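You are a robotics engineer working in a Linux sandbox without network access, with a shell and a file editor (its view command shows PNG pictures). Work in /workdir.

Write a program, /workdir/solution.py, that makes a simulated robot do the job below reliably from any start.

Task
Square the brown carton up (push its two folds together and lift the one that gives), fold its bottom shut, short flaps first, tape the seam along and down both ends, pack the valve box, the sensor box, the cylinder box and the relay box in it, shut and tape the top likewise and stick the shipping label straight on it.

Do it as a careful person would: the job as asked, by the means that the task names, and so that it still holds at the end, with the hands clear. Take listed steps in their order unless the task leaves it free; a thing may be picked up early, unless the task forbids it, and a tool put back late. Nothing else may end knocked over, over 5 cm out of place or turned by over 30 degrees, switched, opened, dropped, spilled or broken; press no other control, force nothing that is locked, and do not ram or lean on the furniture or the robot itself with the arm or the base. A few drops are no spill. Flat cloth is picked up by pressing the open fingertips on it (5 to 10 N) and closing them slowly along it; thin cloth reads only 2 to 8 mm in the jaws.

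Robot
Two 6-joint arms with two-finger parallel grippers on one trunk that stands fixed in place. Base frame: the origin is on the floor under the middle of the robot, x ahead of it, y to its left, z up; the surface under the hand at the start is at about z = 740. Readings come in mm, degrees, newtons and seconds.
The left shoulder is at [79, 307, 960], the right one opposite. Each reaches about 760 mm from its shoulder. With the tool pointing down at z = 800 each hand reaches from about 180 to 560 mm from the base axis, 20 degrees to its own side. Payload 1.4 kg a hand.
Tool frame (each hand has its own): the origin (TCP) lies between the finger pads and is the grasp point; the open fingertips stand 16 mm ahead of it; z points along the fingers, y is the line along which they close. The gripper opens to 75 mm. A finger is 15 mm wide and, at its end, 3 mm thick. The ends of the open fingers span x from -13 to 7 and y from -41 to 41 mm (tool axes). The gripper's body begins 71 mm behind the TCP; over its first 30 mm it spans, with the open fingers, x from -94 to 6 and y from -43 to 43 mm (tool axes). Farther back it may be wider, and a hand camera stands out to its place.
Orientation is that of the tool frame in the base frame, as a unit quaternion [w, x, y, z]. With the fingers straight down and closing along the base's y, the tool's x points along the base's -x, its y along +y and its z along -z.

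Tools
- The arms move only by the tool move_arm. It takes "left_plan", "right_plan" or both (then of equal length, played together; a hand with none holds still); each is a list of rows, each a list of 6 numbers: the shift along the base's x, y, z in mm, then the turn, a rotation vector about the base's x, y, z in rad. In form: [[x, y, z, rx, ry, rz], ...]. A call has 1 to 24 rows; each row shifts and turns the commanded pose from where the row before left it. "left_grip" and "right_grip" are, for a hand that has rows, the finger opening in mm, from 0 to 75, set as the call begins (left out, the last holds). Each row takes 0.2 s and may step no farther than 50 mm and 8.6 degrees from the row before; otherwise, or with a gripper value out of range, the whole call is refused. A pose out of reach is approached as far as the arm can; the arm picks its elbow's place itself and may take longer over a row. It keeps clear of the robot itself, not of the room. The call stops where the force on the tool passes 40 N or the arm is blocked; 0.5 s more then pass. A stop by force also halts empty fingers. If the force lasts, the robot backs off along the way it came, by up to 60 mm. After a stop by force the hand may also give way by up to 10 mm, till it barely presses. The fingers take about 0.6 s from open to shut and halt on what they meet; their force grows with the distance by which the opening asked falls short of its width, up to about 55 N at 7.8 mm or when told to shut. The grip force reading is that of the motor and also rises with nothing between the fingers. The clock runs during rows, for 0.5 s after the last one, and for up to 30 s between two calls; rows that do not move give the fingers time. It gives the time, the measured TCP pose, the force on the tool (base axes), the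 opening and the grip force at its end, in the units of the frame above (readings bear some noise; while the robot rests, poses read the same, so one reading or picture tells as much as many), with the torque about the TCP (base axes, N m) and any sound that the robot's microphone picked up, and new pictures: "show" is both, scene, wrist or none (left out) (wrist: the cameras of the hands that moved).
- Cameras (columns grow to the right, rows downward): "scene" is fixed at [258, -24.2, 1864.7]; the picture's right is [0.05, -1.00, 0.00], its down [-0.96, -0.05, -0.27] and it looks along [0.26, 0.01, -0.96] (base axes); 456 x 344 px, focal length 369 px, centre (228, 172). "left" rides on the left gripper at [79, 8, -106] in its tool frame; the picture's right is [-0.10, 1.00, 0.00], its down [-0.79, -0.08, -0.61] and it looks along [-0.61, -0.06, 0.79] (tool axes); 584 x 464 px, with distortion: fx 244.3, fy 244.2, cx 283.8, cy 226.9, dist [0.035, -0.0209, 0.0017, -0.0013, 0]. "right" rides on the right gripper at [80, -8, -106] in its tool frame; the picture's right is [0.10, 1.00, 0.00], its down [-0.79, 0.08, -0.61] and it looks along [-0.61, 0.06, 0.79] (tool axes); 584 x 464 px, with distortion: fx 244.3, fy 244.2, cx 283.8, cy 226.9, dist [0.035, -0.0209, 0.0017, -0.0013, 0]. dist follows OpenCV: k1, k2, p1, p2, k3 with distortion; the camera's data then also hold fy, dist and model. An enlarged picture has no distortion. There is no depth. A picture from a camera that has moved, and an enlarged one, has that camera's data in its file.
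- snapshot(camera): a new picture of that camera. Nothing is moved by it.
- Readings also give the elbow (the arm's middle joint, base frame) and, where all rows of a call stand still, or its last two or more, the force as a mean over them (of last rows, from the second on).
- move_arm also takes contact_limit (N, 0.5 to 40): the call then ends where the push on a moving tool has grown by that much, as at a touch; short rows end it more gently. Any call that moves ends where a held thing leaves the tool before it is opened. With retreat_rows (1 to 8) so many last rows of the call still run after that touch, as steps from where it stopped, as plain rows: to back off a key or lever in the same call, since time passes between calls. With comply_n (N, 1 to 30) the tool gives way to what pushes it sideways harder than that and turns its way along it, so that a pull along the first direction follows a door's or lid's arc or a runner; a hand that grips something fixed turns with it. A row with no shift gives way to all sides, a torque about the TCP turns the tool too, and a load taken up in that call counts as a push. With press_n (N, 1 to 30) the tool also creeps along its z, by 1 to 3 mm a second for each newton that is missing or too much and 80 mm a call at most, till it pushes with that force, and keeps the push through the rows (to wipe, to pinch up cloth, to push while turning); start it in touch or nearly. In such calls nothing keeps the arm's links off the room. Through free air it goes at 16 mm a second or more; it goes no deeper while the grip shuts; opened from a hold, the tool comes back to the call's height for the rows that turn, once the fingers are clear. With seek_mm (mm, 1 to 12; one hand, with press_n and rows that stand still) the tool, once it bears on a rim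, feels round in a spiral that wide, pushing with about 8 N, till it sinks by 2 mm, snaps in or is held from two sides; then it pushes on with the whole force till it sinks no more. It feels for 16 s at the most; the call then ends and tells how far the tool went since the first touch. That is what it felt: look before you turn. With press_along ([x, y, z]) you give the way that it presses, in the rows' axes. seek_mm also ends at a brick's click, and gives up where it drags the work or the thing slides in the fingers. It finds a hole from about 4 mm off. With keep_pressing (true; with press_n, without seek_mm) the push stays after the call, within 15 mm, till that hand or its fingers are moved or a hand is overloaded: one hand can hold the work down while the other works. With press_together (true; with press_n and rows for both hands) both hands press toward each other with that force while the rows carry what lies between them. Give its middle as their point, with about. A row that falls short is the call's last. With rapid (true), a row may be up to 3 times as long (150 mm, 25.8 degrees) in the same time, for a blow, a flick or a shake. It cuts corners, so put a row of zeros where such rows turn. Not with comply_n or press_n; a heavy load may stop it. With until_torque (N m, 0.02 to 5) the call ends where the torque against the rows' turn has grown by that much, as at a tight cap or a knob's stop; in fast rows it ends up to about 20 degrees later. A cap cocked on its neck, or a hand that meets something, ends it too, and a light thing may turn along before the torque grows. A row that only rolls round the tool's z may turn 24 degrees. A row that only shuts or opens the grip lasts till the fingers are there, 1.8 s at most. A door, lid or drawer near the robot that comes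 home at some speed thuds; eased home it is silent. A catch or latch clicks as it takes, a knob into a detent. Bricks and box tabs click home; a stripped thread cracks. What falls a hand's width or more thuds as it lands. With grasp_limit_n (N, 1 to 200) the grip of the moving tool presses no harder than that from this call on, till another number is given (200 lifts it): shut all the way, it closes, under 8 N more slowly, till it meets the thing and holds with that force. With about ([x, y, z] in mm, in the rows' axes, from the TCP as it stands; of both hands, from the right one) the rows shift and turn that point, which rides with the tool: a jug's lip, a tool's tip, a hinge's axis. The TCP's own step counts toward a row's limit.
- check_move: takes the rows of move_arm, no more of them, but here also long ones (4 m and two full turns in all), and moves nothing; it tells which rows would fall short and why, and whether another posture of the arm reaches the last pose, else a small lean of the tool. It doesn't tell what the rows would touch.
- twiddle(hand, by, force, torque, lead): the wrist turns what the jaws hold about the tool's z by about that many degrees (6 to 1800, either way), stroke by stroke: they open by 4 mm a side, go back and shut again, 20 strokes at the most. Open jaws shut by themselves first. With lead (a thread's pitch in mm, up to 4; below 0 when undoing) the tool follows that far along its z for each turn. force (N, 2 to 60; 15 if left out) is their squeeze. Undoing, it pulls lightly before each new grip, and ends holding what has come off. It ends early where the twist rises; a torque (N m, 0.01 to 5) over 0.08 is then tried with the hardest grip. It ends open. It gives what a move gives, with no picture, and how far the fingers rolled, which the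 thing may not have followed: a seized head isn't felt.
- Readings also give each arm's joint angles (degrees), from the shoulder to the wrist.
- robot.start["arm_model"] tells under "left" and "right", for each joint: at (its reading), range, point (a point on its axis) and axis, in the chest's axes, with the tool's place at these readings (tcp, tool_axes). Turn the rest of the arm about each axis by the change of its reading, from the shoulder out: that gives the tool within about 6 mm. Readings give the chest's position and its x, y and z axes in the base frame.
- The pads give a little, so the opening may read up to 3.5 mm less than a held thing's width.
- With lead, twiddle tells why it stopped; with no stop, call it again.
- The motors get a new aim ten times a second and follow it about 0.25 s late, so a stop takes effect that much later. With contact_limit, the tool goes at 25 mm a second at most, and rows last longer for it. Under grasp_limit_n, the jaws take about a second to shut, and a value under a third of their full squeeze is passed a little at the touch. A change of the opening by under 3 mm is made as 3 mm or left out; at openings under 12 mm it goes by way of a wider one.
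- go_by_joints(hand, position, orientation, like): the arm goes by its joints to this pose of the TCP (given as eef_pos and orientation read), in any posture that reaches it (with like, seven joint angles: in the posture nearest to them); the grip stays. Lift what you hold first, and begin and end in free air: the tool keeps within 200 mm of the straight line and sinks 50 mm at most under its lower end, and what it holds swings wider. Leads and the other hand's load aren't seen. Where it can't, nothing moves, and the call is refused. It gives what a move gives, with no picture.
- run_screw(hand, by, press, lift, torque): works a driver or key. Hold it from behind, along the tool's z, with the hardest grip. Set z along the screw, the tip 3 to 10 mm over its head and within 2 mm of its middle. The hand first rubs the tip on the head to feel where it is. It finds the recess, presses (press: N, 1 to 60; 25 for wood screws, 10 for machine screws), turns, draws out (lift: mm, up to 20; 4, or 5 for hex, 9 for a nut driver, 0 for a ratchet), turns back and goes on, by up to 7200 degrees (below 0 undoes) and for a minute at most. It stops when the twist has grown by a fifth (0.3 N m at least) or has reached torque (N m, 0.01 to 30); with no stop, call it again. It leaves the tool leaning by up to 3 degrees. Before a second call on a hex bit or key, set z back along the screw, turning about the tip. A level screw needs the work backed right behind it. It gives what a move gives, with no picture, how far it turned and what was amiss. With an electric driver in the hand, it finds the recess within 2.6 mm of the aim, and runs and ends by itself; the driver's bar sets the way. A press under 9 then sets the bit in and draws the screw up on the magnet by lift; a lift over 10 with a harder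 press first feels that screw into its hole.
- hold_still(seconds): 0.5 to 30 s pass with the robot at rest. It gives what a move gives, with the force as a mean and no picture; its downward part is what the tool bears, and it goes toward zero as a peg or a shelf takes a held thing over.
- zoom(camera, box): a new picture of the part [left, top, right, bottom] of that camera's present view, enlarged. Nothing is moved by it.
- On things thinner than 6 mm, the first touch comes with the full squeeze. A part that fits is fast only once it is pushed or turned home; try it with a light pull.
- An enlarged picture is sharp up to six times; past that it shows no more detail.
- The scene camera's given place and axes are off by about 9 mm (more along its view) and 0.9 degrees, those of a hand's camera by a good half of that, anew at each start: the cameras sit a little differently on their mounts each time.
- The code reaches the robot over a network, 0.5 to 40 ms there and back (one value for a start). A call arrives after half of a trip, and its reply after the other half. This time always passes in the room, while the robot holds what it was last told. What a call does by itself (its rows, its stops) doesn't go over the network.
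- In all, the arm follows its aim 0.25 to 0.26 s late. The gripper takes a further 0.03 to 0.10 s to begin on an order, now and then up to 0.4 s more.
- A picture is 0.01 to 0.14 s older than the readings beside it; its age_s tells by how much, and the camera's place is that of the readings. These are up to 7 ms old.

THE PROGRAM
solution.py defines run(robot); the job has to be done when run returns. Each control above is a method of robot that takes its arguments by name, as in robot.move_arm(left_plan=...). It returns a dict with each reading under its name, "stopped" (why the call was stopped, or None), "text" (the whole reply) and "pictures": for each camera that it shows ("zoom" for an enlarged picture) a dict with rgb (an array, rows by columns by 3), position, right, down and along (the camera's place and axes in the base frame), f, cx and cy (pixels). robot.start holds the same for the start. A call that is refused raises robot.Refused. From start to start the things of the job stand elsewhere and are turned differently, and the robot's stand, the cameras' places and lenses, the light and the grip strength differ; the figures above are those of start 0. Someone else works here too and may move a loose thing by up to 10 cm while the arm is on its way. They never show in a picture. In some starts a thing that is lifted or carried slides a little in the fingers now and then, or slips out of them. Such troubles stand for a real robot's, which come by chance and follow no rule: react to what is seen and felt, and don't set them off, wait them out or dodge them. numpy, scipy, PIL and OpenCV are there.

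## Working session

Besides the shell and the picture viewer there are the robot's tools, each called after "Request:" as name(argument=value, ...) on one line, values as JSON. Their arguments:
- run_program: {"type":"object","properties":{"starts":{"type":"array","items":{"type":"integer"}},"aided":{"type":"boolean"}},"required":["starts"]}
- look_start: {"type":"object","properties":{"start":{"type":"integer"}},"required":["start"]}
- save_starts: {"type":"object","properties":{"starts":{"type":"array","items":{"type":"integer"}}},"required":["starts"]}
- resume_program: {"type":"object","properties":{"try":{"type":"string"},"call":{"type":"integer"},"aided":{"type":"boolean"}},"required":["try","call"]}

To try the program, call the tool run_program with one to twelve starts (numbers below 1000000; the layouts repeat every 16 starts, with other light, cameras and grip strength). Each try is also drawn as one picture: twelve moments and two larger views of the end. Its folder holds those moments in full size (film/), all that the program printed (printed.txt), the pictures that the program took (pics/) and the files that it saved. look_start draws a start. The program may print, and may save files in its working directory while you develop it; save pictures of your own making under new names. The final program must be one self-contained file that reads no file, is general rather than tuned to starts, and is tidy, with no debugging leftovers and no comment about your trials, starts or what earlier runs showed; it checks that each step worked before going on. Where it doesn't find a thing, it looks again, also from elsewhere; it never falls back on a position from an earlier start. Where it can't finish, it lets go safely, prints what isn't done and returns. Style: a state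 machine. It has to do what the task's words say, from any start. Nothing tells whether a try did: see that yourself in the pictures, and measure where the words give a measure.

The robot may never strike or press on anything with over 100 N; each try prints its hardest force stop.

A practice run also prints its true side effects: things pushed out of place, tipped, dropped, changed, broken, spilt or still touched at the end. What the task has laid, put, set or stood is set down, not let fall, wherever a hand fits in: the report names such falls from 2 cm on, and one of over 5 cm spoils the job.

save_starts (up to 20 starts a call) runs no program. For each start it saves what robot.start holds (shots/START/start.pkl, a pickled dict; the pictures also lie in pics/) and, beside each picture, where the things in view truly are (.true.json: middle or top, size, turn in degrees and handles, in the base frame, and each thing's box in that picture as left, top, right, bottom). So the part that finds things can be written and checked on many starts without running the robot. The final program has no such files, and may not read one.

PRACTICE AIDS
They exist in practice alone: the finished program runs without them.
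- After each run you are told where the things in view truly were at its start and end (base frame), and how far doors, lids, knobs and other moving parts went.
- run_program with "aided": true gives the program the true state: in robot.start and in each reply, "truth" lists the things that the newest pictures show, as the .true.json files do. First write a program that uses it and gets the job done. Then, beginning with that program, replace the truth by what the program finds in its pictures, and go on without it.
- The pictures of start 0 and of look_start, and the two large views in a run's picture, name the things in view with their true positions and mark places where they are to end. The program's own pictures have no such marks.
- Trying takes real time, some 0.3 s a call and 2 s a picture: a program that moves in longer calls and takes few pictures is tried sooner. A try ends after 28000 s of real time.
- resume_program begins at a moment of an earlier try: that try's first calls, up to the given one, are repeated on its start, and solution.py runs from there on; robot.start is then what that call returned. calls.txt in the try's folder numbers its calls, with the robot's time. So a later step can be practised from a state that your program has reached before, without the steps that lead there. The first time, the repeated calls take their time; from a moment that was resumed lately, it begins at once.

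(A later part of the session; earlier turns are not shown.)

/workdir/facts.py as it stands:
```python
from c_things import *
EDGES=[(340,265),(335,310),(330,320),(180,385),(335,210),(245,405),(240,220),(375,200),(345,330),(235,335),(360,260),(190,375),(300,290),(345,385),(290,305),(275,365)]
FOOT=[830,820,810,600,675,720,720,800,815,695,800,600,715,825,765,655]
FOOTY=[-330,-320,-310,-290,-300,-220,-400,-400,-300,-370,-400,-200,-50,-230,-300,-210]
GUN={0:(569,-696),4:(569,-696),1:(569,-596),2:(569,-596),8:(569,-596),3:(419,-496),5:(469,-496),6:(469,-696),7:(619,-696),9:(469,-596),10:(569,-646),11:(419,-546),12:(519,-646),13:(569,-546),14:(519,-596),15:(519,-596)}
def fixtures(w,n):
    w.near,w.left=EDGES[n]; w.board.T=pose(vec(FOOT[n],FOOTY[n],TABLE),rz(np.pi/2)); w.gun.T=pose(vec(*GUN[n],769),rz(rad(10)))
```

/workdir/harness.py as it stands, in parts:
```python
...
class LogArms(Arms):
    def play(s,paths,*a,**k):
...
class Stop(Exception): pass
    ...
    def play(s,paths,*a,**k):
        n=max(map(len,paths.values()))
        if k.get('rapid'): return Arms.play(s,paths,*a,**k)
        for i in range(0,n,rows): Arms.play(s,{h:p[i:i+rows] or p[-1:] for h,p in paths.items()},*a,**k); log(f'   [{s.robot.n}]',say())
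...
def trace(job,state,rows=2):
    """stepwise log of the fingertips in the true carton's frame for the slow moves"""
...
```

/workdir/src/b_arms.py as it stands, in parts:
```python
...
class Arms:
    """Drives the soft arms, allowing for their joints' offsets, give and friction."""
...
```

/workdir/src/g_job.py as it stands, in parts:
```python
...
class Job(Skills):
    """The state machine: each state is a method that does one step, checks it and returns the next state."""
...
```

```bash
cd /workdir && cat src/f_eyes.py
```

```text
from e_strokes import *
# ---------------------------------------------------------------- pictures

# A colour's range of hue (degrees) and its least saturation; brown takes in the tape's orange.
HUES = {"brown": (15, 46, 0.22), "orange": (20, 42, 0.5), "yellow": (36, 62, 0.2), "red": (-20, 14, 0.35),
        "green": (95, 160, 0.13), "blue": (200, 240, 0.3)}
COLOURS = [*HUES, "white", "dark", ""]
WARM = COLOURS.index("yellow")  # the colours up to this one do not show against each other
BARE_TABLE = np.array([[x, y, TABLE] for x in range(380, 600, 12) for y in range(-700, 190, 12)])
ARM_GROUPS = [range(0, 9), range(9, 18), range(18, 27), range(27, 31), (26, 31, 32), range(32, 38), range(36, 40), range(38, 43)]
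HIDDEN = -1


def sample(image, pixels, *layer, order=1, outside=0):
    return ndimage.map_coordinates(image, np.broadcast_arrays(*layer, pixels[..., 1], pixels[..., 0]), order=order, cval=outside)


def circle(n):
    return np.array([[np.cos(a), np.sin(a)] for a in 2 * np.pi * fractions(n)])


@functools.cache
def wireframe(half, drum):
    """Points along a part's edges, each with the normals of the two faces that meet there."""
    ring = circle(24) if drum else itertools.product((-1, 1), repeat=2)
    hull, rows = ConvexHull([vec(*xy, z) * half for xy in ring for z in (-1, 1)]), []
    for (face, k), neighbour in np.ndenumerate(hull.neighbors):
        a, b = hull.equations[[face, neighbour], :3]
        p, q = hull.points[np.delete(hull.simplices[face], k)]
        if face < neighbour and a @ b < 0.999 and norm(q - p) > 2:
            steps = fractions(norm(q - p) / 7)
            rows += [[p + t * (q - p), a, b] for t in steps - steps[0] / 2]
    return hull.points, *np.array(rows).transpose(1, 0, 2)


class Rim(NamedTuple):
    """Points of an outline: their part and colour, their place and the way out, in the room and in the picture."""
    part: np.ndarray
    colour: np.ndarray
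    point: np.ndarray
    out: np.ndarray
    pixel: np.ndarray
    normal: np.ndarray
    scale: np.ndarray


class View:
    """A picture freed of distortion, with a map for each colour."""

    def __init__(self, camera, picture, arms, greys):
        self.camera = camera
        self.joints = {hand: (arms.angles(hand), arms.opening(hand)) for hand in SIDE}
        self.f = vec(picture["f"], picture.get("fy", picture["f"]))
        self.centre = vec(picture["cx"], picture["cy"]) - 0.5
        self.T = frame(picture["position"], picture["along"], x=vec(*picture["right"]))
        rgb = picture["rgb"].astype(np.float32) + 8
        if "dist" in picture:
            rgb = cv2.undistort(rgb, np.vstack([np.column_stack([np.diag(self.f), self.centre]), UP]), vec(*picture["dist"]))
        self.blank = ndimage.binary_dilation(rgb[..., 1] < 8, iterations=3, border_value=1)
        greys[camera] = self.table_grey(rgb, greys.get(camera, vec(140, 140, 133)))
        self.rgb = np.float32(rgb / greys[camera])
        hue, saturation, self.light = cv2.split(cv2.cvtColor(cv2.GaussianBlur(self.rgb, (0, 0), 0.6), cv2.COLOR_RGB2HSV))
        maps = {"white": np.clip((self.light - 1.04) / 0.28, 0, 1.3) * (saturation < 0.17), "dark": (self.light < 0.68) & (saturation < 0.3)}
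        for colour, (low, high, least) in HUES.items():
            maps[colour] = ((hue - low) % 360 < high - low) & (saturation > least)
        for colour in ("yellow", "green", "blue"):
            maps[colour] = np.maximum(maps[colour], 0.5 * maps["white"])
        lettering = np.ones((2 * round(self.f[0] / (70 if camera in SIDE else 330)) + 1,) * 2)
        self.maps = np.array([cv2.morphologyEx(np.float32(maps[colour]), cv2.MORPH_CLOSE, lettering) for colour in COLOURS[:-1]])

    def table_grey(self, rgb, before):
        """The colour of the bare table in this picture, or as before if too little of it shows."""
        greys = sample(rgb.transpose(2, 0, 1), self.project(BARE_TABLE)[0][:, None], np.arange(3), order=0) / before
        greys = greys[(greys[:, 1] > 0.67) & (np.ptp(greys, axis=1) < 0.2 * greys[:, 1])]
        return before * np.median(greys, axis=0) if len(greys) > 60 else before

    def project(self, points):
        """Their pixels and depths."""
        local = (points - self.T[:3, 3]) @ self.T[:3, :3]
        return local[..., :2] / np.maximum(local[..., 2:], 1) * self.f + self.centre, local[..., 2]

    def paint(self, canvas, points, value, radii=None):
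        """Fills the outline of these points, or of balls round them."""
        pixels, depths = self.project(points)
        ahead = depths > (15 if radii is None else radii + 12)
        if radii is not None:
            pixels = pixels[:, None] + circle(8) * (radii * self.f[0] / np.maximum(depths, 1))[:, None, None]
        if ahead.any():
            cv2.fillConvexPoly(canvas, cv2.convexHull(np.int32(16 * pixels[ahead].reshape(-1, 2))), int(value), shift=4)

    def hidden(self, offsets):
        """Where the picture shows nothing, or an arm."""
        canvas = np.zeros(self.blank.shape, np.uint8)
        self.paint(canvas, apply(CHEST[1], wireframe(tuple(CHEST[2]), False)[1]), 1)
        for hand, (q, opening) in self.joints.items():
            balls = arm_balls(hand, q + offsets[hand], opening)
            for group in ARM_GROUPS[:3 if hand == self.camera else None]:
                self.paint(canvas, balls[group, :3], 1, balls[group, 3] + (1 if hand == self.camera else 5))
        return (canvas > 0) | self.blank | (cv2.dilate(canvas, np.ones((61, 61))) * self.maps[-1] * (self.camera in SIDE) > 0)

    def outlines(self, things, hidden):
        """The part of each thing's outline that should show."""
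        canvas, eye, rims = np.full(hidden.shape, len(COLOURS), np.int16), self.T[:3, 3], {}
        for number, thing in enumerate(sorted(things, key=lambda t: -norm(t.p - eye)), 1):
            rows = []
            for k, part in sorted(enumerate(thing.parts()), key=lambda p: -norm(apply(thing.T, p[1].pose[:3, 3]) - eye)):
                T, colour = thing.T @ part.pose, COLOURS.index(part.colour)
                corners, points, a, b = wireframe(tuple(part.half), part.drum)
                self.paint(canvas, apply(T, np.vstack([corners, points])), 16 * number + max(colour, WARM))
                rays = points - apply(inv(T), eye)
                on = ((rays * a).sum(1) * (rays * b).sum(1) < 0) & bool(part.colour)
                out = np.abs((rays * b).sum(1))[on, None] * a[on] + np.abs((rays * a).sum(1))[on, None] * b[on]
                rows.append((np.full(len(out), k), np.full(len(out), colour), apply(T, points[on]), out @ T[:3, :3].T))
            rims[thing] = number, self.rim(*map(np.concatenate, zip(*rows)))
        canvas[hidden] = HIDDEN
        for thing, (number, rim) in rims.items():
            inside, outside = (sample(canvas, rim.pixel + d * rim.normal, order=0, outside=HIDDEN) for d in (-2.5, 2.5))
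            own = np.maximum(rim.colour, WARM)
            shows = (inside == 16 * number + own) & (outside % 16 != own) & (outside != HIDDEN)
            shows &= (rim.scale > 0) & (rim.point[:, 2] < TABLE + thing.stands_out_to)
            rims[thing] = Rim(*(column[shows] for column in rim))
        return rims

    def rim(self, part, colour, point, out):
        out = out / norm(out, axis=1, keepdims=True)
        pixel, depth = self.project(point)
        normal = out @ self.T[:3, :2]
        length = norm(normal, axis=1)
        return Rim(part, colour, point, out, pixel, normal / length[:, None], self.f[0] / depth / length)

    def misses(self, rim, reach):
        """How many pixels farther out than each point its colour ends; nan where it does not within reach."""
        steps = np.arange(-int(reach.max()) - 3, int(reach.max()) + 4)
        profiles = sample(self.maps, rim.pixel[:, None] + steps[:, None] * rim.normal[:, None], rim.colour[:, None])
        drops = ndimage.correlate1d(profiles, vec(1, 1, 1, 0, -1, -1, -1) / 3) * (np.abs(steps) <= reach[:, None])
        best = (drops * (1 - 0.25 * (steps / reach[:, None]) ** 2)).argmax(1)
        across = rim.pixel[:, None] + (steps[best, None] + np.arange(-3, 4))[..., None] * rim.normal[:, None]
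        changes = (np.diff(sample(self.rgb.transpose(2, 0, 1), across[:, :, None], np.arange(3)), axis=1) ** 2).sum(2) + 1e-9
        return np.where(drops.max(1) > 0.4, steps[best] + changes @ np.arange(-2.5, 3) / changes.sum(1), np.nan)

    def matches(self, thing, places, hidden):
        """The best of the places in each region for each shape and turn of the thing, led by how well it fits."""
        maps, eye = np.where(hidden, np.nan, self.maps), self.T[:3, 3]
        far = ndimage.distance_transform_edt(~(maps[COLOURS.index(thing.parts()[0].colour)] > 0.7))
        pixels, depths = self.project(places)
        places = places[sample(far, pixels, order=0, outside=1e4) * np.abs(depths) / self.f[0] < 2 * thing.grain + thing.hollow]
        regions = np.round((places - thing.p) / max(0.3 * (eye[2] - TABLE), 140)) @ (1, 100, 0)
        for region in (places[regions == number] for number in np.unique(regions)):
            middle, centred = region.mean(0), copy.copy(self)
            centred.T, centred.f = frame(eye, middle - eye, x=AHEAD), vec(0.6, 0.6) * norm(middle - eye)
            centred.centre = vec(*hidden.shape[::-1]) / 2
            for (cost, shape), turn in itertools.product(thing.shapes(), thing.turns):
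                twin = shape.at(pose(middle + (shape.p - middle) * UP, rz(rad(turn)) @ shape.T[:3, :3]))
                rim = centred.outlines([twin], np.zeros_like(hidden))[twin]
                rim = Rim(*(column[::len(column) // 50 + 1] for column in rim))
                points = (region - middle)[:, None] + rim.point
                inside, outside = (sample(maps, self.project(points + d * rim.out)[0], rim.colour, order=0, outside=np.nan)
                                   for d in np.outer((-1, 1), thing.grain * np.resize((0.6, 1.2), len(rim.part)))[..., None])
                scores = np.nan_to_num(inside - outside - 0.2).sum(1) / max(len(rim.part), 1) - cost
                yield scores.max(), twin.at(shifted(twin.T, region[scores.argmax()] - middle))

    def find_fingertips(self, tool):
        """The fingertips that stand out in a hand's own picture: their places on the tool and their pixels."""
        tips = {side: vec(7, side * (self.joints[self.camera][1] / 2 + 1.5), 16) for side in (1, -1)}
        pixels = {side: self.project(apply(tool, tip))[0] for side, tip in tips.items()}
        drawn, found = np.full(self.light.shape, 255, np.uint8), []
        for side, pixel in pixels.items():
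            wedge = np.array([[-1.5, 0.7], [1.5, 0.7], [13, 18], [-5, 18]]) * (side, 1) * self.f / 244
            cv2.fillConvexPoly(drawn, np.int32(16 * (pixel + wedge)), 0, cv2.LINE_AA, 4)
        for side, (u, v) in ((side, np.int32(pixel)) for side, pixel in pixels.items()):
            match = cv2.matchTemplate(np.minimum(self.light[v - 34:v + 35, u - 34:u + 35], 0.9), np.float32(drawn[v - 10:v + 11, u - 10:u + 11]), cv2.TM_CCOEFF_NORMED)
            _, likeness, _, place = cv2.minMaxLoc(match)
            if likeness > 0.88:
                found.append((tips[side], pixels[side] + place - 24))
        return found


# ---------------------------------------------------------------- finding things

def own_twists(T):
    """How a body moves (shift of the origin, turn) when it shifts along and turns about its own axes."""
    R = T[:3, :3]
    return np.block([[R, np.cross(T[:3, 3], R.T).T], [np.zeros((3, 3)), R]])


def nudged(T, step):
    return T @ pose(step[:3], rot(step[3:]))


class Eyes:
    """Fits the things' outlines to the pictures; a Kalman filter also learns how the cameras sit and how the joints misread."""

    def __init__(self, robot, arms, world):
        self.robot, self.arms, self.world, self.greys = robot, arms, world, {}
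        first = {camera: View(camera, picture, arms, self.greys) for camera, picture in robot.start["pictures"].items()}
        self.mount = {camera: inv(arms.now(camera)) @ view.T if camera in SIDE else view.T for camera, view in first.items()}
        self.overview, self.unused = first["scene"], [first[hand] for hand in SIDE]
        sizes = {**dict.fromkeys(first, 6), "left arm": 9, "right arm": 9, **{t.name: 6 + len(t.angles) for t in world.things}}
        self.slot = {name: slice(end - size, end) for (name, size), end in zip(sizes.items(), np.cumsum(list(sizes.values())))}
        self.cov = np.eye(sum(sizes.values()))
        self.doubt("scene", np.diag(vec(7, 7, 14, *rad([0.7] * 3)) ** 2))
        for hand in SIDE:
            self.doubt(hand, np.diag(vec(3.5, 3.5, 6, *rad([0.45] * 3)) ** 2))
            A = np.diag(vec(*rad([0.6, 0.6, 0.6, 2.5, 2.5, 2.5]), 3, 3, 3))
            A[6:, :6] = -jacobian(hand, rad([0, 25, 90, 65, 90, 0]), ZERO) @ A[:6, :6]  # joints are off by degrees, yet the TCP only by millimetres
            self.doubt(hand + " arm", A @ A.T)

    def doubt(self, name, cov):
        slot = self.slot[name]
        self.cov[slot], self.cov[:, slot] = 0, 0
        self.cov[slot, slot] = cov

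    def loosen(self, thing):
        """Allows for the thing having slid on the table or in the fingers."""
        if thing.hand:
            R, spread = thing.grasp[:3, :3], vec(4, 0.7, 4, *rad([1, 4, 1]))
        else:
            thing.T = thing.at_rest()
            R, spread = thing.T[:3, :3], vec(15, 15, 0.8, *rad([0.5, 0.5, 8]))
        A = block_diag(R.T * spread[:3], R.T * spread[3:], np.diag(thing.play()))
        self.doubt(thing.name, A @ A.T)

    # ---- taking pictures

    def scene_view(self, things):
        """The whole scene, or the part round these things enlarged."""
        if not things:
            self.overview = View("scene", self.robot.snapshot(camera="scene")["pictures"]["scene"], self.arms, self.greys)
            return self.overview
        size = vec(*self.overview.light.shape[::-1])
        pixels, depths = self.overview.project(np.array([thing.p for thing in things]))
        half = size * min(((np.ptp(pixels, axis=0) + 500 * self.overview.f / depths.mean()) / size).max(), 1) / 2
        middle = np.clip((pixels.min(0) + pixels.max(0)) / 2, half, size - half)
        reply = self.robot.zoom(camera="scene", box=[round(x) for x in (*(middle - half), *(middle + half))])
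        return View("scene", reply["pictures"]["zoom"], self.arms, self.greys)

    def hand_view(self, hand):
        return View(hand, self.robot.snapshot(camera=hand)["pictures"][hand], self.arms, self.greys)

    def tool(self, view):
        return fk(view.camera, view.joints[view.camera][0] + self.arms.offset[view.camera]) if view.camera in SIDE else pose()

    def place(self, views):
        """Puts the cameras and the held things where they are now believed to be."""
        for view in views:
            view.T = self.tool(view) @ self.mount[view.camera]
        for thing in self.world.things:
            if thing.hand:
                thing.T = self.arms.now(thing.hand) @ thing.grasp

    # ---- fitting

    def twists(self, view, name, T, hand):
        """How a body moves with each number of the filter's state."""
        twists = np.zeros((6, len(self.cov)))
        twists[:, self.slot[name]][:, :6] = own_twists(T)
        if hand in SIDE:
            twists[:, self.slot[hand + " arm"]] = np.hstack([joint_twists(hand, view.joints[hand][0] + self.arms.offset[hand]), np.eye(6, 3)])
        return twists

    def slopes(self, view, rim, twists, thing=None):
        """How many pixels each point of a rim moves out with each number of the filter's state."""
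        slopes = np.hstack([rim.out, np.cross(rim.point, rim.out)]) @ (twists - self.twists(view, view.camera, view.T, view.camera))
        if thing and len(thing.angles):
            before = np.array([inv(thing.T @ part.pose) for part in thing.parts()])
            for k, change in enumerate(0.001 * np.eye(len(thing.angles))):
                twin = thing.bent(change)
                moves = (twin.T @ np.array([part.pose for part in twin.parts()]) @ before - np.eye(4))[rim.part, :3] / 0.001
                slopes[:, self.slot[thing.name].start + 6 + k] = np.einsum("ni,nij,nj->n", rim.out, moves, np.insert(rim.point, 3, 1, axis=1))
        return slopes * rim.scale[:, None]

    def measure(self, view, tips, things, reach):
        """Slopes, misses and noise (pixels) of each thing's outline and of the fingertips."""
        for thing, rim in view.outlines(things, view.hidden(self.arms.offset)).items():
            if len(rim.part) > 3:
                slopes = self.slopes(view, rim, self.twists(view, thing.name, thing.T, thing.hand), thing)
                noise = np.hypot(0.8, 0.8 * rim.scale)
                likely = 3 * np.sqrt(((slopes @ self.cov) * slopes).sum(1))
                yield thing, slopes, view.misses(rim, 3 * noise + np.minimum(likely, reach)), noise
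        for tip, pixel in tips:
            point = apply(self.tool(view), tip)
            rim = view.rim(None, None, np.array([point] * 2), np.cross(point - view.T[:3, 3], view.T[:3, :2].T))
            twists = self.twists(view, view.camera, np.zeros((4, 4)), view.camera)
            yield None, self.slopes(view, rim, twists), ((pixel - rim.pixel) * rim.normal).sum(1), np.full(2, 1.5)

    def shift(self, step):
        for camera, mount in self.mount.items():
            self.mount[camera] = nudged(mount, step[self.slot[camera]])
        for hand in SIDE:
            self.arms.offset[hand] = self.arms.offset[hand] + step[self.slot[hand + " arm"]][:6]
            BASE[hand] = BASE[hand] + step[self.slot[hand + " arm"]][6:]
        for thing in self.world.known():
            own = step[self.slot[thing.name]]
            if thing.hand:
                thing.grasp = nudged(thing.grasp, own[:6])
            thing.become(thing.at(nudged(thing.T, own[:6])).bent(own[6:]))

    def fit(self, views, things):
        """Gives the things whose outlines disagree with the pictures; if there are none, the fit is kept."""
        prior, moved = np.linalg.inv(self.cov), np.zeros(len(self.cov))
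        self.place(views)
        tips = [view.find_fingertips(self.tool(view)) if view.camera in SIDE else [] for view in views]
        for reach in (28, 20, 14, 9, 5, 3, 1, 0):
            weights, pull, seen, agreed = prior.copy(), -prior @ moved, Counter(), Counter()
            for view, found in zip(views, tips):
                for thing, slopes, misses, noise in self.measure(view, found, things, reach):
                    good, misses = np.isfinite(misses), np.nan_to_num(misses)
                    weight = good * min(1, 12 / max(good.sum(), 1)) / ((noise + reach / 4) ** 2 + misses ** 2 / 2)
                    weights += slopes.T * weight @ slopes
                    pull += slopes.T * weight @ misses
                    seen[thing] += len(good)
                    agreed[thing] += good.sum()
            step = np.linalg.solve(weights, pull)
            moved += step
            self.shift(step)
            self.place(views)
        self.tally = {thing.name: (agreed[thing], seen[thing]) for thing in things if seen[thing]}
        refuted = [thing for thing in things if agreed[thing] < 0.6 * seen[thing] - 5]
        if refuted:
            self.shift(-moved)
            self.place(views)
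        else:
            self.cov = np.linalg.inv(weights)
        return refuted

    # ---- searching

    def search(self, thing, views, reach):
        """Tries the thing at every place within reach and every turn; takes the best if it is good enough."""
        start = thing.at(thing.at_rest())
        grid = np.array([[x, y, start.p[2]] for x in np.arange(*thing.range_x, thing.grain) for y in np.arange(-850, 450, thing.grain)])
        grid = grid[norm(grid - start.p, axis=1) < reach]
        grid = grid[block_gaps(*Room(self.world.blocks(), ignore=(thing.name, "table")).arrays(), np.insert(grid, 3, 0, axis=1)).min(0) > 0]
        tries = (found for view in views for found in view.matches(start, grid, view.hidden(self.arms.offset)))
        score, twin = max(tries, key=lambda found: found[0], default=(0, None))
        self.score = score
        if score > 0.34:
            thing.become(twin)
        return score > 0.34

    def look(self, things, hands=(), everywhere=False):
        """Looks with the scene camera and these hands' cameras; gives those of the things that it does not find."""
        if hands:
            self.arms.wait()
        self.place([self.overview])
        views = [self.scene_view(() if everywhere else things), *map(self.hand_view, hands)]
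        self.place(views)
        self.latest = views[0]
        for hand in SIDE:
            slot = self.slot[hand + " arm"]
            self.cov[slot, slot] += np.diag(vec(*rad([0.1, 0.1, 0.1, 0.3, 0.3, 0.3]), 0.3, 0.3, 0.3) ** 2)
        missing = [thing for thing in things if thing.T is None and not self.search(thing, views, np.inf)]
        searched = set()
        for thing in (thing for thing in things if thing not in missing):
            if everywhere and len(thing.shapes()) > 1:
                self.search(thing, views[:1], 160)
            self.loosen(thing)
        while refuted := self.fit(views + self.unused, [thing for thing in self.world.known() if thing not in missing]):
            for thing in refuted:
                if thing.hand or thing in searched or not self.search(thing, views, np.inf if everywhere else 160):
                    missing.append(thing)
                searched.add(thing)
                self.loosen(thing)
        self.unused = []
        return [thing for thing in things if thing in missing]

    def find_table(self):
        """Finds the bright rim at the table's near and left edges, and the board at its back."""
        view, world = self.overview, self.world

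        def edge(lines, inward):
            outside, *inside = (sample(view.light, view.project(lines + d * inward)[0], outside=np.nan) for d in (-6, 5, 20, 35))
            return lines[np.nan_to_num(np.clip(np.min(inside, axis=0) - outside, 0, 0.5)).mean(1).argmax(), 0]
        world.near = edge(np.array([[[x, y, TABLE] for y in range(-650, 190, 10)] for x in range(160, 420, 3)]), AHEAD)[0]
        world.left = edge(np.array([[[world.near + x, y, TABLE] for x in range(20, 400, 10)] for y in range(170, 450, 3)]), -LEFTWARD)[1]
        return self.search(world.board, [view], np.inf)

    def find_packed(self, box):
        """Finds a packed box's top in the last picture, near where it was put; tells whether it is there."""
        def cover(places):
            tops = apply(box.stowed, np.array([vec(*xy, 1) for xy in places]) * box.half)
            pixels = self.latest.project(apply(self.world.carton.lid(), shifts[:, None] + tops))[0]
            return np.minimum(sample(self.latest.maps, pixels, COLOURS.index(box.colour)), 1).mean(1)
        shifts = np.array([[a, b, 0] for a in range(-40, 41, 2) for b in range(-44, 45, 2)])
        inside = cover(itertools.product(np.linspace(-0.95, 0.95, 14), np.linspace(-0.9, 0.9, 6)))
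        best = (inside - cover(itertools.product((-1.12, -1.05, 1.05, 1.12), (-0.5, 0.5))) / 3 - norm(shifts, axis=1) / 1000).argmax()
        if inside[best] > 0.4:
            box.stowed = shifted(box.stowed, shifts[best])
        return inside[best] > 0.4

    def taped(self):
        """Whether the last picture shows tape along the carton's upper seam."""
        seam = apply(self.world.carton.lid(), [[s, across, 0] for s in range(-100, 101, 10) for across in (-6, 6)])
        return sample(self.latest.maps, self.latest.project(seam)[0], COLOURS.index("orange")).mean() > 0.7
```

```bash
cd /workdir && cat > solution.py <<'E'
import sys; sys.path.insert(0,'/workdir')
from harness import *
def run(robot):
    fold=Job.fold
    def f2(s,*a):
        p=LogArms.play; trace(s,None,24)
        mv=Arms.move; n=[0]
        def m2(A,goals,mm=30,**k):
            n[0]+=1
            if A.robot.n>108:
                trace(s,None,1); mm=3
            return mv(A,goals,mm=mm,**k)
        LogArms.move=m2
        try: fold(s,*a)
        finally: LogArms.play=p; LogArms.move=mv
    Job.fold=f2
    play(robot,resume=('066_start7',85),until='fetch_gun',mishaps=1)
E
grep -n "^1[01][0-9]" runs/072_start7/calls.txt | cut -c1-400 | sed -n 6,14p
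```

```text
105:105 168.9 s snapshot
106:106 170.1 s move_arm
107:107 170.1 s snapshot
108:108 171.1 s hold_still
109:109 171.1 s zoom
110:110 171.1 s snapshot
111:111 172.5 s move_arm
112:112 172.5 s snapshot
113:113 173.6 s hold_still
```

Request:
resume_program(try="066_start7", call=85, aided=true)

```text
start 7: the program ran to its end; ended at 249 s after 121 calls; force stops 0; side effects: pk carton front bottom is still touched; picture: runs/073_start7/film.png
truly, at the start (base frame, mm): brown carton middle [547.0, -290.0, 742.0], turned -105.0 degrees; valve box middle [527.0, 158.0, 758.0], turned -95.0 degrees; brown carton inside top [504.0, -278.0, 818.0], turned -105.0 degrees; sensor box middle [637.0, -102.0, 754.0], turned 167.0 degrees; cylinder box middle [498.0, 29.0, 756.0], turned 55.0 degrees; relay box middle [664.0, 148.0, 757.0], turned 91.0 degrees; shipping label middle [740.0, -58.0, 815.0], turned -75.0 degrees; brown carton front bottom flap middle [461.0, -266.0, 742.0], turned to 0.0 degrees (shut 90.0, open 0.0); brown carton back bottom flap middle [421.0, -411.0, 751.0], turned to 0.0 degrees (shut 90.0, open 0.0); brown carton left bottom flap middle [474.0, -234.0, 748.0], turned to 0.0 degrees (shut 90.0, open 0.0); brown carton back wall middle [507.0, -434.0, 751.0], turned to 178.0 degrees (shut 90.0, open 0.0); brown carton left wall middle [556.0, -256.0, 748.0], turned to 2.0 degrees (shut 90.0, open 0.0); brown carton front top flap middle [632.0, -314.0, 742.0], turned to 0.0 degrees (shut 90.0, open 0.0); brown carton left top flap middle [638.0, -279.0, 748.0], turned to 0.0 degrees (shut 90.0, open 0.0); brown carton back top flap middle [592.0, -458.0, 751.0], turned to 0.0 degrees (shut 90.0, open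 0.0)
truly, at the end (base frame, mm): brown carton middle [281.0, -298.0, 821.0], turned -40.0 degrees; valve box middle [527.0, 158.0, 758.0], turned -95.0 degrees; brown carton inside top [290.0, -235.0, 882.0], turned -40.0 degrees; sensor box middle [637.0, -102.0, 754.0], turned 167.0 degrees; cylinder box middle [426.0, 174.0, 756.0], turned 60.0 degrees; relay box middle [664.0, 148.0, 757.0], turned 91.0 degrees; shipping label middle [740.0, -58.0, 815.0], turned -75.0 degrees; brown carton right wall middle [390.0, -297.0, 899.0], turned to 90.6 degrees (shut 90.0, open 0.0); red tape gun middle [619.0, -696.0, 769.0], turned 10.0 degrees; brown carton right bottom flap middle [340.0, -276.0, 916.0], turned to 96.5 degrees (shut 90.0, open 0.0); brown carton right top flap middle [440.0, -298.0, 830.0], turned to 0.0 degrees (shut 90.0, open 0.0); brown carton front bottom flap middle [237.0, -286.0, 895.0], turned to 23.1 degrees (shut 90.0, open 0.0); brown carton front top flap middle [333.0, -297.0, 749.0], turned to 1.2 degrees (shut 90.0, open 0.0)
truly, parts that move: brown carton front bottom flap turns from 90 (shut) to 0 (open) degrees: 0 at the start, -1.3 to 47.8 on the way, 23.1 at the end; brown carton back bottom flap turns from 90 (shut) to 0 (open) degrees: 0 at the start, 0 to 14.7 on the way, 0.4 at the end; brown carton left bottom flap turns from 90 (shut) to 0 (open) degrees: 0 at the start, 0 to 100.1 on the way, 99.8 at the end; brown carton back wall turns from 90 (shut) to 0 (open) degrees: 178 at the start, 91.4 to 178 on the way, 92.6 at the end; brown carton left wall turns from 90 (shut) to 0 (open) degrees: 2 at the start, 2 to 88.6 on the way, 87.4 at the end; brown carton front top flap turns from 90 (shut) to 0 (open) degrees: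 0 at the start, 0 to 2.7 on the way, 1.2 at the end; brown carton left top flap turns from 90 (shut) to 0 (open) degrees: 0 at the start, 0 to 1.3 on the way, 1.3 at the end; brown carton back top flap turns from 90 (shut) to 0 (open) degrees: 0 at the start, -0.6 to 0.9 on the way, -0.5 at the end
fold_long_flaps: the flaps did not fold
```

```bash
cd /workdir && ./lg 073_start7 | cut -c1-170 | grep -v "look\|search\|refuted" | sed -n 4,44p
```

```text
 [96] L at[-3 -68 55] lag[-4 -6 12] F[-1 7 -1] R at[2 55 59] lag[0 1 4] F[0 -6 0] C[3 9 1] y136 roll-179 sq87 lb100 rb97 fb20 bb14
 [101] L at[-3 -68 55] lag[-4 -5 10] F[0 7 -2] R at[1 23 48] lag[0 -1 6] F[0 -5 -2] C[2 21 -1] y140 roll-180 sq87 lb100 rb97 fb48 bb15 ft3
 [106] L at[7 -82 47] lag[-17 -60 15] F[4 0 2] R at[-9 -56 51] lag[1 6 0] F[0 -3 -1] C[2 91 0] y146 roll178 sq87 lb100 rb97 fb23
 [111] L at[9 -78 45] lag[-28 -63 17] F[1 -1 0] R at[-20 -65 51] lag[7 10 0] F[0 -1 -1] C[-4 8 0] y146 roll176 sq87 lb100 rb97 fb23
 [113] L at[9 -78 46] lag[-27 -60 15] F[1 -1 0] R at[-19 -65 51] lag[7 11 0] F[0 -1 -1] C[-4 8 0] y146 roll176 sq87 lb100 rb97 fb23
 [115] L at[8 -79 46] lag[-26 -58 15] F[1 -1 0] R at[-20 -65 50] lag[6 11 0] F[0 -1 0] C[-4 8 0] y146 roll176 sq87 lb100 rb97 fb23
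 [117] L at[8 -79 46] lag[-25 -55 14] F[1 -1 0] R at[-20 -65 51] lag[6 10 0] F[0 0 0] C[-4 8 0] y147 roll177 sq87 lb100 rb97 fb23
 [119] L at[8 -79 46] lag[-24 -52 13] F[1 -1 0] R at[-20 -65 51] lag[6 10 0] F[0 0 0] C[-4 8 0] y147 roll177 sq87 lb100 rb97 fb23
 [121] L at[8 -80 46] lag[-23 -48 14] F[0 0 0] R at[-20 -65 51] lag[5 10 0] F[0 0 0] C[-4 8 0] y147 roll177 sq87 lb100 rb97 fb23
 [123] L at[8 -79 46] lag[-22 -47 13] F[0 -1 0] R at[-20 -65 51] lag[5 10 0] F[0 0 0] C[-4 8 0] y147 roll177 sq87 lb100 rb97 fb23
 [125] L at[8 -79 46] lag[-21 -44 12] F[0 -1 0] R at[-20 -66 51] lag[5 10 0] F[0 0 0] C[-4 8 0] y147 roll177 sq87 lb100 rb97 fb23
 [127] L at[8 -79 45] lag[-20 -41 13] F[0 -1 0] R at[-19 -66 51] lag[4 9 0] F[0 0 0] C[-4 8 0] y147 roll177 sq87 lb100 rb97 fb23
 [129] L at[9 -79 44] lag[-19 -38 13] F[0 -1 0] R at[-20 -66 51] lag[5 9 -1] F[0 1 0] C[-4 8 0] y147 roll177 sq87 lb100 rb97 fb23
 [131] L at[9 -79 43] lag[-19 -35 13] F[0 -1 0] R at[-20 -65 51] lag[5 8 -1] F[0 0 0] C[-4 8 0] y147 roll177 sq87 lb100 rb97 fb23
 [133] L at[9 -79 43] lag[-17 -33 12] F[0 -1 0] R at[-20 -65 51] lag[5 8 -1] F[0 0 0] C[-4 8 0] y147 roll177 sq87 lb100 rb97 fb23
 [135] L at[10 -79 42] lag[-17 -30 13] F[0 0 0] R at[-20 -65 51] lag[4 8 -1] F[0 1 0] C[-4 8 0] y147 roll177 sq87 lb100 rb97 fb23
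 [137] L at[10 -79 42] lag[-16 -27 12] F[0 0 0] R at[-20 -65 50] lag[4 8 0] F[0 1 1] C[-4 8 0] y147 roll177 sq87 lb100 rb97 fb23
 [139] L at[11 -79 41] lag[-16 -24 13] F[0 0 1] R at[-20 -65 50] lag[4 7 0] F[0 1 1] C[-4 8 0] y147 roll177 sq87 lb100 rb97 fb23
 [141] L at[11 -80 39] lag[-15 -21 15] F[0 0 1] R at[-20 -65 50] lag[4 7 0] F[0 1 1] C[-4 8 0] y147 roll177 sq87 lb100 rb97 fb23
 [143] L at[11 -80 39] lag[-14 -17 13] F[0 0 0] R at[-20 -65 50] lag[4 7 0] F[0 1 0] C[-4 8 0] y147 roll177 sq87 lb100 rb97 fb23
 [145] L at[12 -78 38] lag[-14 -17 14] F[0 -1 1] R at[-20 -65 50] lag[4 6 0] F[0 1 0] C[-4 8 0] y147 roll177 sq87 lb100 rb97 fb23
 [147] L at[12 -79 39] lag[-12 -14 12] F[0 -1 1] R at[-21 -64 49] lag[4 5 0] F[1 1 0] C[-4 8 0] y147 roll177 sq87 lb100 rb97 fb23
 [149] L at[11 -80 38] lag[-11 -9 13] F[0 0 0] R at[-20 -64 49] lag[4 5 0] F[0 1 0] C[-4 8 0] y147 roll177 sq87 lb100 rb97 fb23
 [151] L at[12 -78 38] lag[-10 -9 12] F[0 0 1] R at[-21 -64 49] lag[4 5 0] F[0 1 0] C[-4 8 0] y147 roll177 sq87 lb100 rb97 fb23
 [153] L at[12 -78 38] lag[-9 -6 11] F[0 0 1] R at[-20 -64 49] lag[3 4 0] F[0 1 0] C[-4 8 0] y147 roll177 sq87 lb100 rb97 fb23
 [155] L at[11 -78 38] lag[-8 -3 11] F[0 0 1] R at[-20 -64 48] lag[3 4 1] F[0 1 0] C[-4 8 0] y147 roll177 sq87 lb100 rb97 fb23
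 [157] L at[11 -78 38] lag[-7 -1 10] F[0 0 1] R at[-20 -64 48] lag[3 3 1] F[0 1 0] C[-4 8 0] y147 roll177 sq87 lb100 rb97 fb23
 [159] L at[5 -78 48] lag[-3 -3 3] F[0 0 0] R at[-17 -63 48] lag[-3 0 3] F[0 1 0] C[-1 11 0] y147 roll176 sq87 lb100 rb97 fb23
 [161] L at[5 -78 49] lag[-2 -2 6] F[0 0 0] R at[-17 -63 52] lag[-3 0 2] F[0 0 0] C[-1 10 0] y147 roll176 sq87 lb100 rb97 fb23
 [163] L at[2 -78 53] lag[-1 -2 4] F[0 -1 0] R at[-17 -63 55] lag[-3 0 1] F[0 1 1] C[0 10 0] y147 roll176 sq87 lb100 rb97 fb23
 [165] L at[3 -78 54] lag[-1 -2 6] F[1 -1 1] R at[-18 -62 56] lag[-3 0 2] F[0 1 1] C[-1 10 0] y147 roll176 sq87 lb100 rb97 fb23
 [167] L at[3 -77 58] lag[-1 -2 5] F[1 -1 1] R at[-18 -62 60] lag[-3 1 1] F[0 1 1] C[-1 10 0] y147 roll176 sq87 lb100 rb97 fb23
 [169] L at[3 -79 61] lag[-1 0 5] F[0 0 0] R at[-17 -62 62] lag[-3 0 1] F[0 1 1] C[-1 9 0] y147 roll176 sq87 lb100 rb97 fb23
 [171] L at[3 -78 64] lag[-1 -1 5] F[0 0 0] R at[-18 -62 65] lag[-2 0 0] F[0 1 0] C[-1 9 0] y147 roll176 sq87 lb100 rb97 fb23
 [173] L at[3 -77 67] lag[-2 -2 5] F[0 -1 0] R at[-18 -62 66] lag[-3 0 1] F[0 1 0] C[-1 9 0] y147 roll176 sq87 lb100 rb97 fb23
 [175] L at[3 -76 71] lag[-1 -3 4] F[1 -1 0] R at[-18 -62 70] lag[-3 0 0] F[0 1 1] C[-1 9 0] y147 roll176 sq87 lb100 rb97 fb23
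 [177] L at[2 -77 76] lag[0 -2 1] F[0 0 0] R at[-19 -61 74] lag[-2 0 -1] F[0 0 0] C[-1 9 0] y147 roll176 sq87 lb100 rb97 fb23
 [179] L at[3 -77 77] lag[-2 -2 4] F[0 -1 0] R at[-18 -61 75] lag[-2 0 0] F[0 1 0] C[-1 9 0] y147 roll176 sq87 lb100 rb97 fb23
 [181] L at[3 -77 80] lag[-2 -2 3] F[0 -1 0] R at[-18 -61 77] lag[-2 0 0] F[0 1 0] C[-1 9 0] y147 roll176 sq87 lb100 rb97 fb23
 [183] L at[2 -77 86] lag[-1 -2 0] F[0 0 0] R at[-19 -62 80] lag[-2 0 0] F[0 1 0] C[0 9 0] y147 roll176 sq87 lb100 rb97 fb23
 [185] L at[1 -78 90] lag[-1 -2 0] F[0 0 0] R at[-20 -63 83] lag[-2 1 -1] F[0 1 1] C[1 10 0] y147 roll175 sq87 lb100 rb97 fb23
```

```bash
cd /workdir && cat ed.py && cat src/d_room.py
```

```text
"""helpers for editing the sources"""
import re,glob
def _f(n): return glob.glob(f'/workdir/src/{n}_*.py')[0] if len(n)==1 else n
def rep(n,a,b):
    f=_f(n); s=open(f).read(); assert s.count(a)==1,(s.count(a),a); open(f,'w').write(s.replace(a,b))
def fun(n,new,name=None,after=None):
    """replace (or add after another) a function / method / class"""
    f=_f(n); s=open(f).read(); new=new.strip('\n')
    name=name or re.search(r'(?:def|class) (\w+)',new).group(1); key=after or name
    ind=re.match(' *',new).group(0) if new else ' *'
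    ms=list(re.finditer(rf'^({ind})(?:def|class) {key}\b.*\n',s,re.M)); assert len(ms)==1,(key,len(ms)); m=ms[0]; ind=m.group(1)
    e=m.end()+re.match(rf'(?:\n*{ind} +\S.*\n)*',s[m.end():]).end(); gap='\n' if ind else '\n\n'
    s=s[:e]+gap+new+'\n'+s[e:] if after else (s[:m.start()]+new+'\n'+s[e:] if new else s[:m.start()-len(gap)]+s[e:])
    open(f,'w').write(s)
from c_things import *
# ---------------------------------------------------------------- keeping clear of things

# The hand as balls (x, y, z, radius) in the tool frame.
FINGER = np.array([[2, 1, 12, 4], [-7, 1, 12, 4], [0, 1, -5, 6], [-20, 1, -5, 6], [-3, 4, -26, 9], [-38, 4, -28, 9]]
                  + [[x, 7, -56, 14] for x in (-8, -45, -80)], float)
PALM = np.array([[x, y, -80, 15] for x in (-8, -44, -80) for y in (-29, 29)]
                + [[-44, 0, -105, 30], [-44, 0, -135, 30], [-44, 0, -166, 33],
                   [12, 0, -124, 8], [32, 0, -124, 8], [54, 0, -124, 8], [86, 0, -121, 19]], float)
FOREARM = np.array([[245, 0, 60, 42], [195, 0, 60, 42], [145, 0, 60, 38], [95, 0, 60, 42]]
                   + [[x, y, z, 48] for x, z in ((40, 45), (0, 0)) for y in (-18, 18)], float)
SWEEP = vec(450, 450, 400, 250, 180, 120)  # mm that the hand moves per rad of each joint


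def arm_balls(hand, q, opening):
    """The arm as balls; those of the fingers come first."""
    elbow, wrist, knuckle, T = chain(hand, q)
    finger = FINGER + vec(0, opening / 2, 0, 0)
    balls = np.vstack([finger, finger * vec(1, -1, 1, 1), PALM])
    balls[:, :3] = apply(T, balls[:, :3])
    forearm = pose(elbow, rz(-SIDE[hand] * q[0]) @ ry(q[1] + q[2] - np.pi / 2))
    motor = knuckle + 68 * cross(knuckle - wrist, forearm[:3, 1]) / WRIST
    upper_arm = [[*(elbow + t * (BASE[hand] - elbow)), 40] for t in (0.3, 0.6, 0.9)]
    return np.vstack([balls, [*motor, 38], moved_balls(forearm, FOREARM), upper_arm])


def moved_balls(T, balls):
    return np.column_stack([apply(T, balls[:, :3]), balls[:, 3]])


def ball_gap(a, b):
    return (norm(a[:, None, :3] - b[None, :, :3], axis=2) - a[:, None, 3] - b[None, :, 3]).min()


def block_gaps(poses, halves, balls):
    """The distance of each ball (columns) from each block (rows)."""
    d = np.abs((balls[None, :, :3] - poses[:, None, :3, 3]) @ poses[:, :3, :3]) - halves[:, None]
    return norm(np.maximum(d, 0), axis=2) + np.minimum(d.max(2), 0) - balls[:, 3]


class Room:
    """Blocks (name, pose, half sizes) to keep clear of; the fingers may touch those named in touch."""

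    def __init__(self, blocks, touch=(), ignore=()):
        self.names, poses, halves = zip(*(b for b in blocks if not b[0].startswith(ignore)))
        self.poses, self.halves = np.array(poses), np.array(halves)
        self.touched = [k for k, name in enumerate(self.names) if name.startswith(touch)]

    def arrays(self):
        return self.poses, self.halves

    def gaps(self, balls):
        gaps = block_gaps(self.poses, self.halves, balls)
        gaps[self.touched, :2 * len(FINGER)] = np.inf
        return gaps.min(1)

    def gap(self, balls):
        return self.gaps(balls).min()


class Stroke(NamedTuple):
    """Something for the hands to do: make turns any of the (cost, ...) options into their ways in the work frame.

    load is what the hand carries, as balls in the tool frame; rest holds the balls of the other arm if that is at work too;
    blocks are those to keep clear of besides the world's.
    """
    what: str
    frame: np.ndarray
    options: list
    make: Callable
    grip: dict
    touch: tuple = ()
    ignore: tuple = ()
    load: np.ndarray = np.zeros((0, 4))
    rest: tuple = ()
    blocks: tuple = ()

    def ways(self, option=()):
        return {hand: placed(self.frame, way) for hand, way in self.make(*option).items()}

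    def balls(self, hand, q):
        balls = arm_balls(hand, q, self.grip.get(hand, 45))
        return np.vstack([balls, moved_balls(fk(hand, q), self.load)]) if len(self.load) else balls

    def swept(self, option=()):
        return np.vstack([self.balls(hand, ik(hand, goal.pose)[0]) for hand, way in self.ways(option).items() for goal in way])


class Mover:
    """Chooses and drives paths that are in reach and clear of the room and of the other arm."""

    def __init__(self, arms, world):
        self.arms, self.world = arms, world
        self.shapes = {thing.name: thing.balls() for thing in world.things}
        self.dice = np.random.default_rng(0)

    def balls(self, hand, q=None, opening=None):
        q = self.arms.q(hand) if q is None else q
        balls = arm_balls(hand, q, self.arms.opening(hand) if opening is None else opening)
        load = self.world.held(hand)
        return np.vstack([balls, moved_balls(fk(hand, q) @ load.grasp, self.shapes[load.name])]) if load else balls

    def room(self, stroke, ignore=()):
        return Room([*self.world.blocks(), *stroke.blocks], stroke.touch, stroke.ignore + ignore)

    def slack(self, stroke, option, room, enough=-np.inf):
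        """The least room (mm) for the arms in a stroke; a degree short of a joint's limit counts as 2 mm."""
        ways = stroke.ways(option)
        least, joints = np.inf, {h: [] for h in ways}
        for hand, way in ways.items():
            for goal in way:
                q, margin = ik(hand, goal.pose)
                joints[hand].append(q)
                least = min(least, 2 * deg(margin) - (30 if margin < 0 else 0))
                if least < enough:
                    return least
        for k in range(max(map(len, ways.values()))):
            both = [stroke.balls(h, qs[min(k, len(qs) - 1)]) for h, qs in joints.items()]
            least = min(least, *map(room.gap, both))
            if len(both) + len(stroke.rest) == 2:
                least = min(least, ball_gap(*both, *stroke.rest) - 10)
            if least < enough:
                break
        return least

    def best(self, stroke, need=0.0, plenty=20.0, ignore=()):
        """The stroke's option that leaves the most room less its cost; None if none leaves enough."""
        room = self.room(stroke, ignore)
        top, chosen = -np.inf, None
        for cost, *option in sorted(stroke.options, key=lambda o: o[0]):
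            if plenty - cost <= top:
                break
            slack = self.slack(stroke, option, room, max(top + cost, need))
            if slack >= need and min(slack, plenty) - cost > top:
                top, chosen = min(slack, plenty) - cost, option
        return chosen

    def can(self, stroke, need=5.0, ignore=()):
        return self.best(stroke, need, need, ignore=ignore) is not None

    def choose(self, stroke):
        for need in (5, -4):
            if (chosen := self.best(stroke, need)) is not None:
                return chosen
        raise Trouble(f"no clear way to {stroke.what}")

    def low_parts(self, stroke, ignore):
        """Blocks round those parts of the arms that come near the table in a stroke."""
        balls = stroke.swept(self.best(stroke, -np.inf, ignore=ignore))
        return [("arm", pose(ball[:3]), np.full(3, ball[3] + 8)) for ball in balls if ball[2] - ball[3] < TABLE + 50]

    def route(self, goals, room, openings):
        """Joint waypoints (hands by joints) that take these hands to their goals together, or None."""
        hands = list(goals)
        rest = [self.balls(h) for h in SIDE if h not in goals]
        first = np.array([ik(h, self.arms.aim(h))[0] for h in hands])
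        last = np.array([ik(h, goals[h])[0] for h in hands])

        def room_at(qs):
            both = [self.balls(h, q, openings.get(h)) for h, q in zip(hands, qs)]
            apart = ball_gap(*both, *rest) - 10
            return np.array([[*room.gaps(balls), apart] for balls in both]), np.array([balls[0, :3] for balls in both])

        ends = [room_at(first), room_at(last)]

        def clear(a, b):
            for t in self.dice.permutation(fractions(np.abs((b - a) * SWEEP).sum(1).max() / 25 + 1)):
                gaps, tips = room_at(a + t * (b - a))
                wanted = 25.0
                for end_gaps, end_tips in ends:
                    wanted = np.minimum(wanted, np.minimum(end_gaps - 3, 0.7 * end_gaps) + 0.15 * norm(tips - end_tips, axis=1, keepdims=True))
                if (gaps < wanted).any():
                    return False
            return True

        def near(qs, spread):
            found = []
            for hand, q in zip(hands, qs):
                T = fk(hand, q)
                shift = self.dice.normal(0, spread / 2, 3) + self.dice.uniform(0, spread) * UP - self.dice.uniform(0, spread) * T[:3, 2]
                found.append(ik(hand, shifted(T, shift))[0] + self.dice.normal(0, spread / 500, 6) * vec(0, 0, 0, 1, 1, 1))
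            return np.clip(found, Q_LOW + vec(0.1, 0.1, 0.5, 0.1, 0.15, 0.1), Q_HIGH - 0.15)

        if clear(first, last):
            return [first, last]
        for spread in (50, 100, 160, 240, 320)[:5 if rest else 2]:
            ways = [[first, near(first + t * (last - first), spread), last] for t in self.dice.uniform(0, 1, 25)]
            ways += [[first, near(first, spread), near(last, spread), last] for _ in range(45 if rest else 10)]
            for way in sorted(ways, key=lambda w: norm(np.diff(w, axis=0) * SWEEP, axis=2).sum()):
                if all(clear(a, b) for a, b in zip(way, way[1:])):
                    return way
        return None

    def travel(self, goals, grip=None):
        """Takes the hands through free air to their goals, together if that is clear, else in turn; jaws shut first and open last."""
        grip = grip or {}
        goals = {h: T for h, T in goals.items() if h in grip or span(T, self.arms.aim(h), 1, 1) > 1}
        require(all(ik(h, T)[1] > -0.02 for h, T in goals.items()), "a hand's goal is out of reach")
        room = Room(self.world.blocks())
        wider = {h: opening for h, opening in grip.items() if opening > self.arms.opening(h) + 3}
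        narrower = {h: opening for h, opening in grip.items() if h not in wider}
        while goals:
            in_turn = sorted(goals, key=lambda h: -ball_gap(self.balls(h, ik(h, goals[h])[0]), self.balls(OTHER[h])))
            for hands in dict.fromkeys([tuple(goals), *((h,) for h in in_turn)]):
                way = self.route({h: goals[h] for h in hands}, room, narrower)
                if way is not None:
                    break
            require(way is not None, "no clear route for the arm")
            self.drive(hands, way, {h: narrower[h] for h in hands if h in narrower})
            goals = {h: T for h, T in goals.items() if h not in hands}
        if wider:
            self.arms.play({h: [self.arms.aim(h)] for h in wider}, wider)

    def drive(self, hands, way, grip):
        loaded = any(map(self.world.held, hands))
        pace = (40, 7.5) if loaded else (60, 15)
        paths = {h: [] for h in hands}
        for a, b in zip(way, way[1:]):
            marks = [[fk(h, q) for h, q in zip(hands, a + t * (b - a))] for t in np.linspace(0, 1, 5)]
            steps = sum(max(span(A, B, *pace) for A, B in zip(u, v)) for u, v in zip(marks, marks[1:]))
            for t in fractions(steps + 0.7):
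                for h, q in zip(hands, a + (t - 0.1 * np.sin(2 * np.pi * t)) * (b - a)):
                    paths[h].append(fk(h, q))
        self.arms.play(paths, grip, rapid=not loaded)
```

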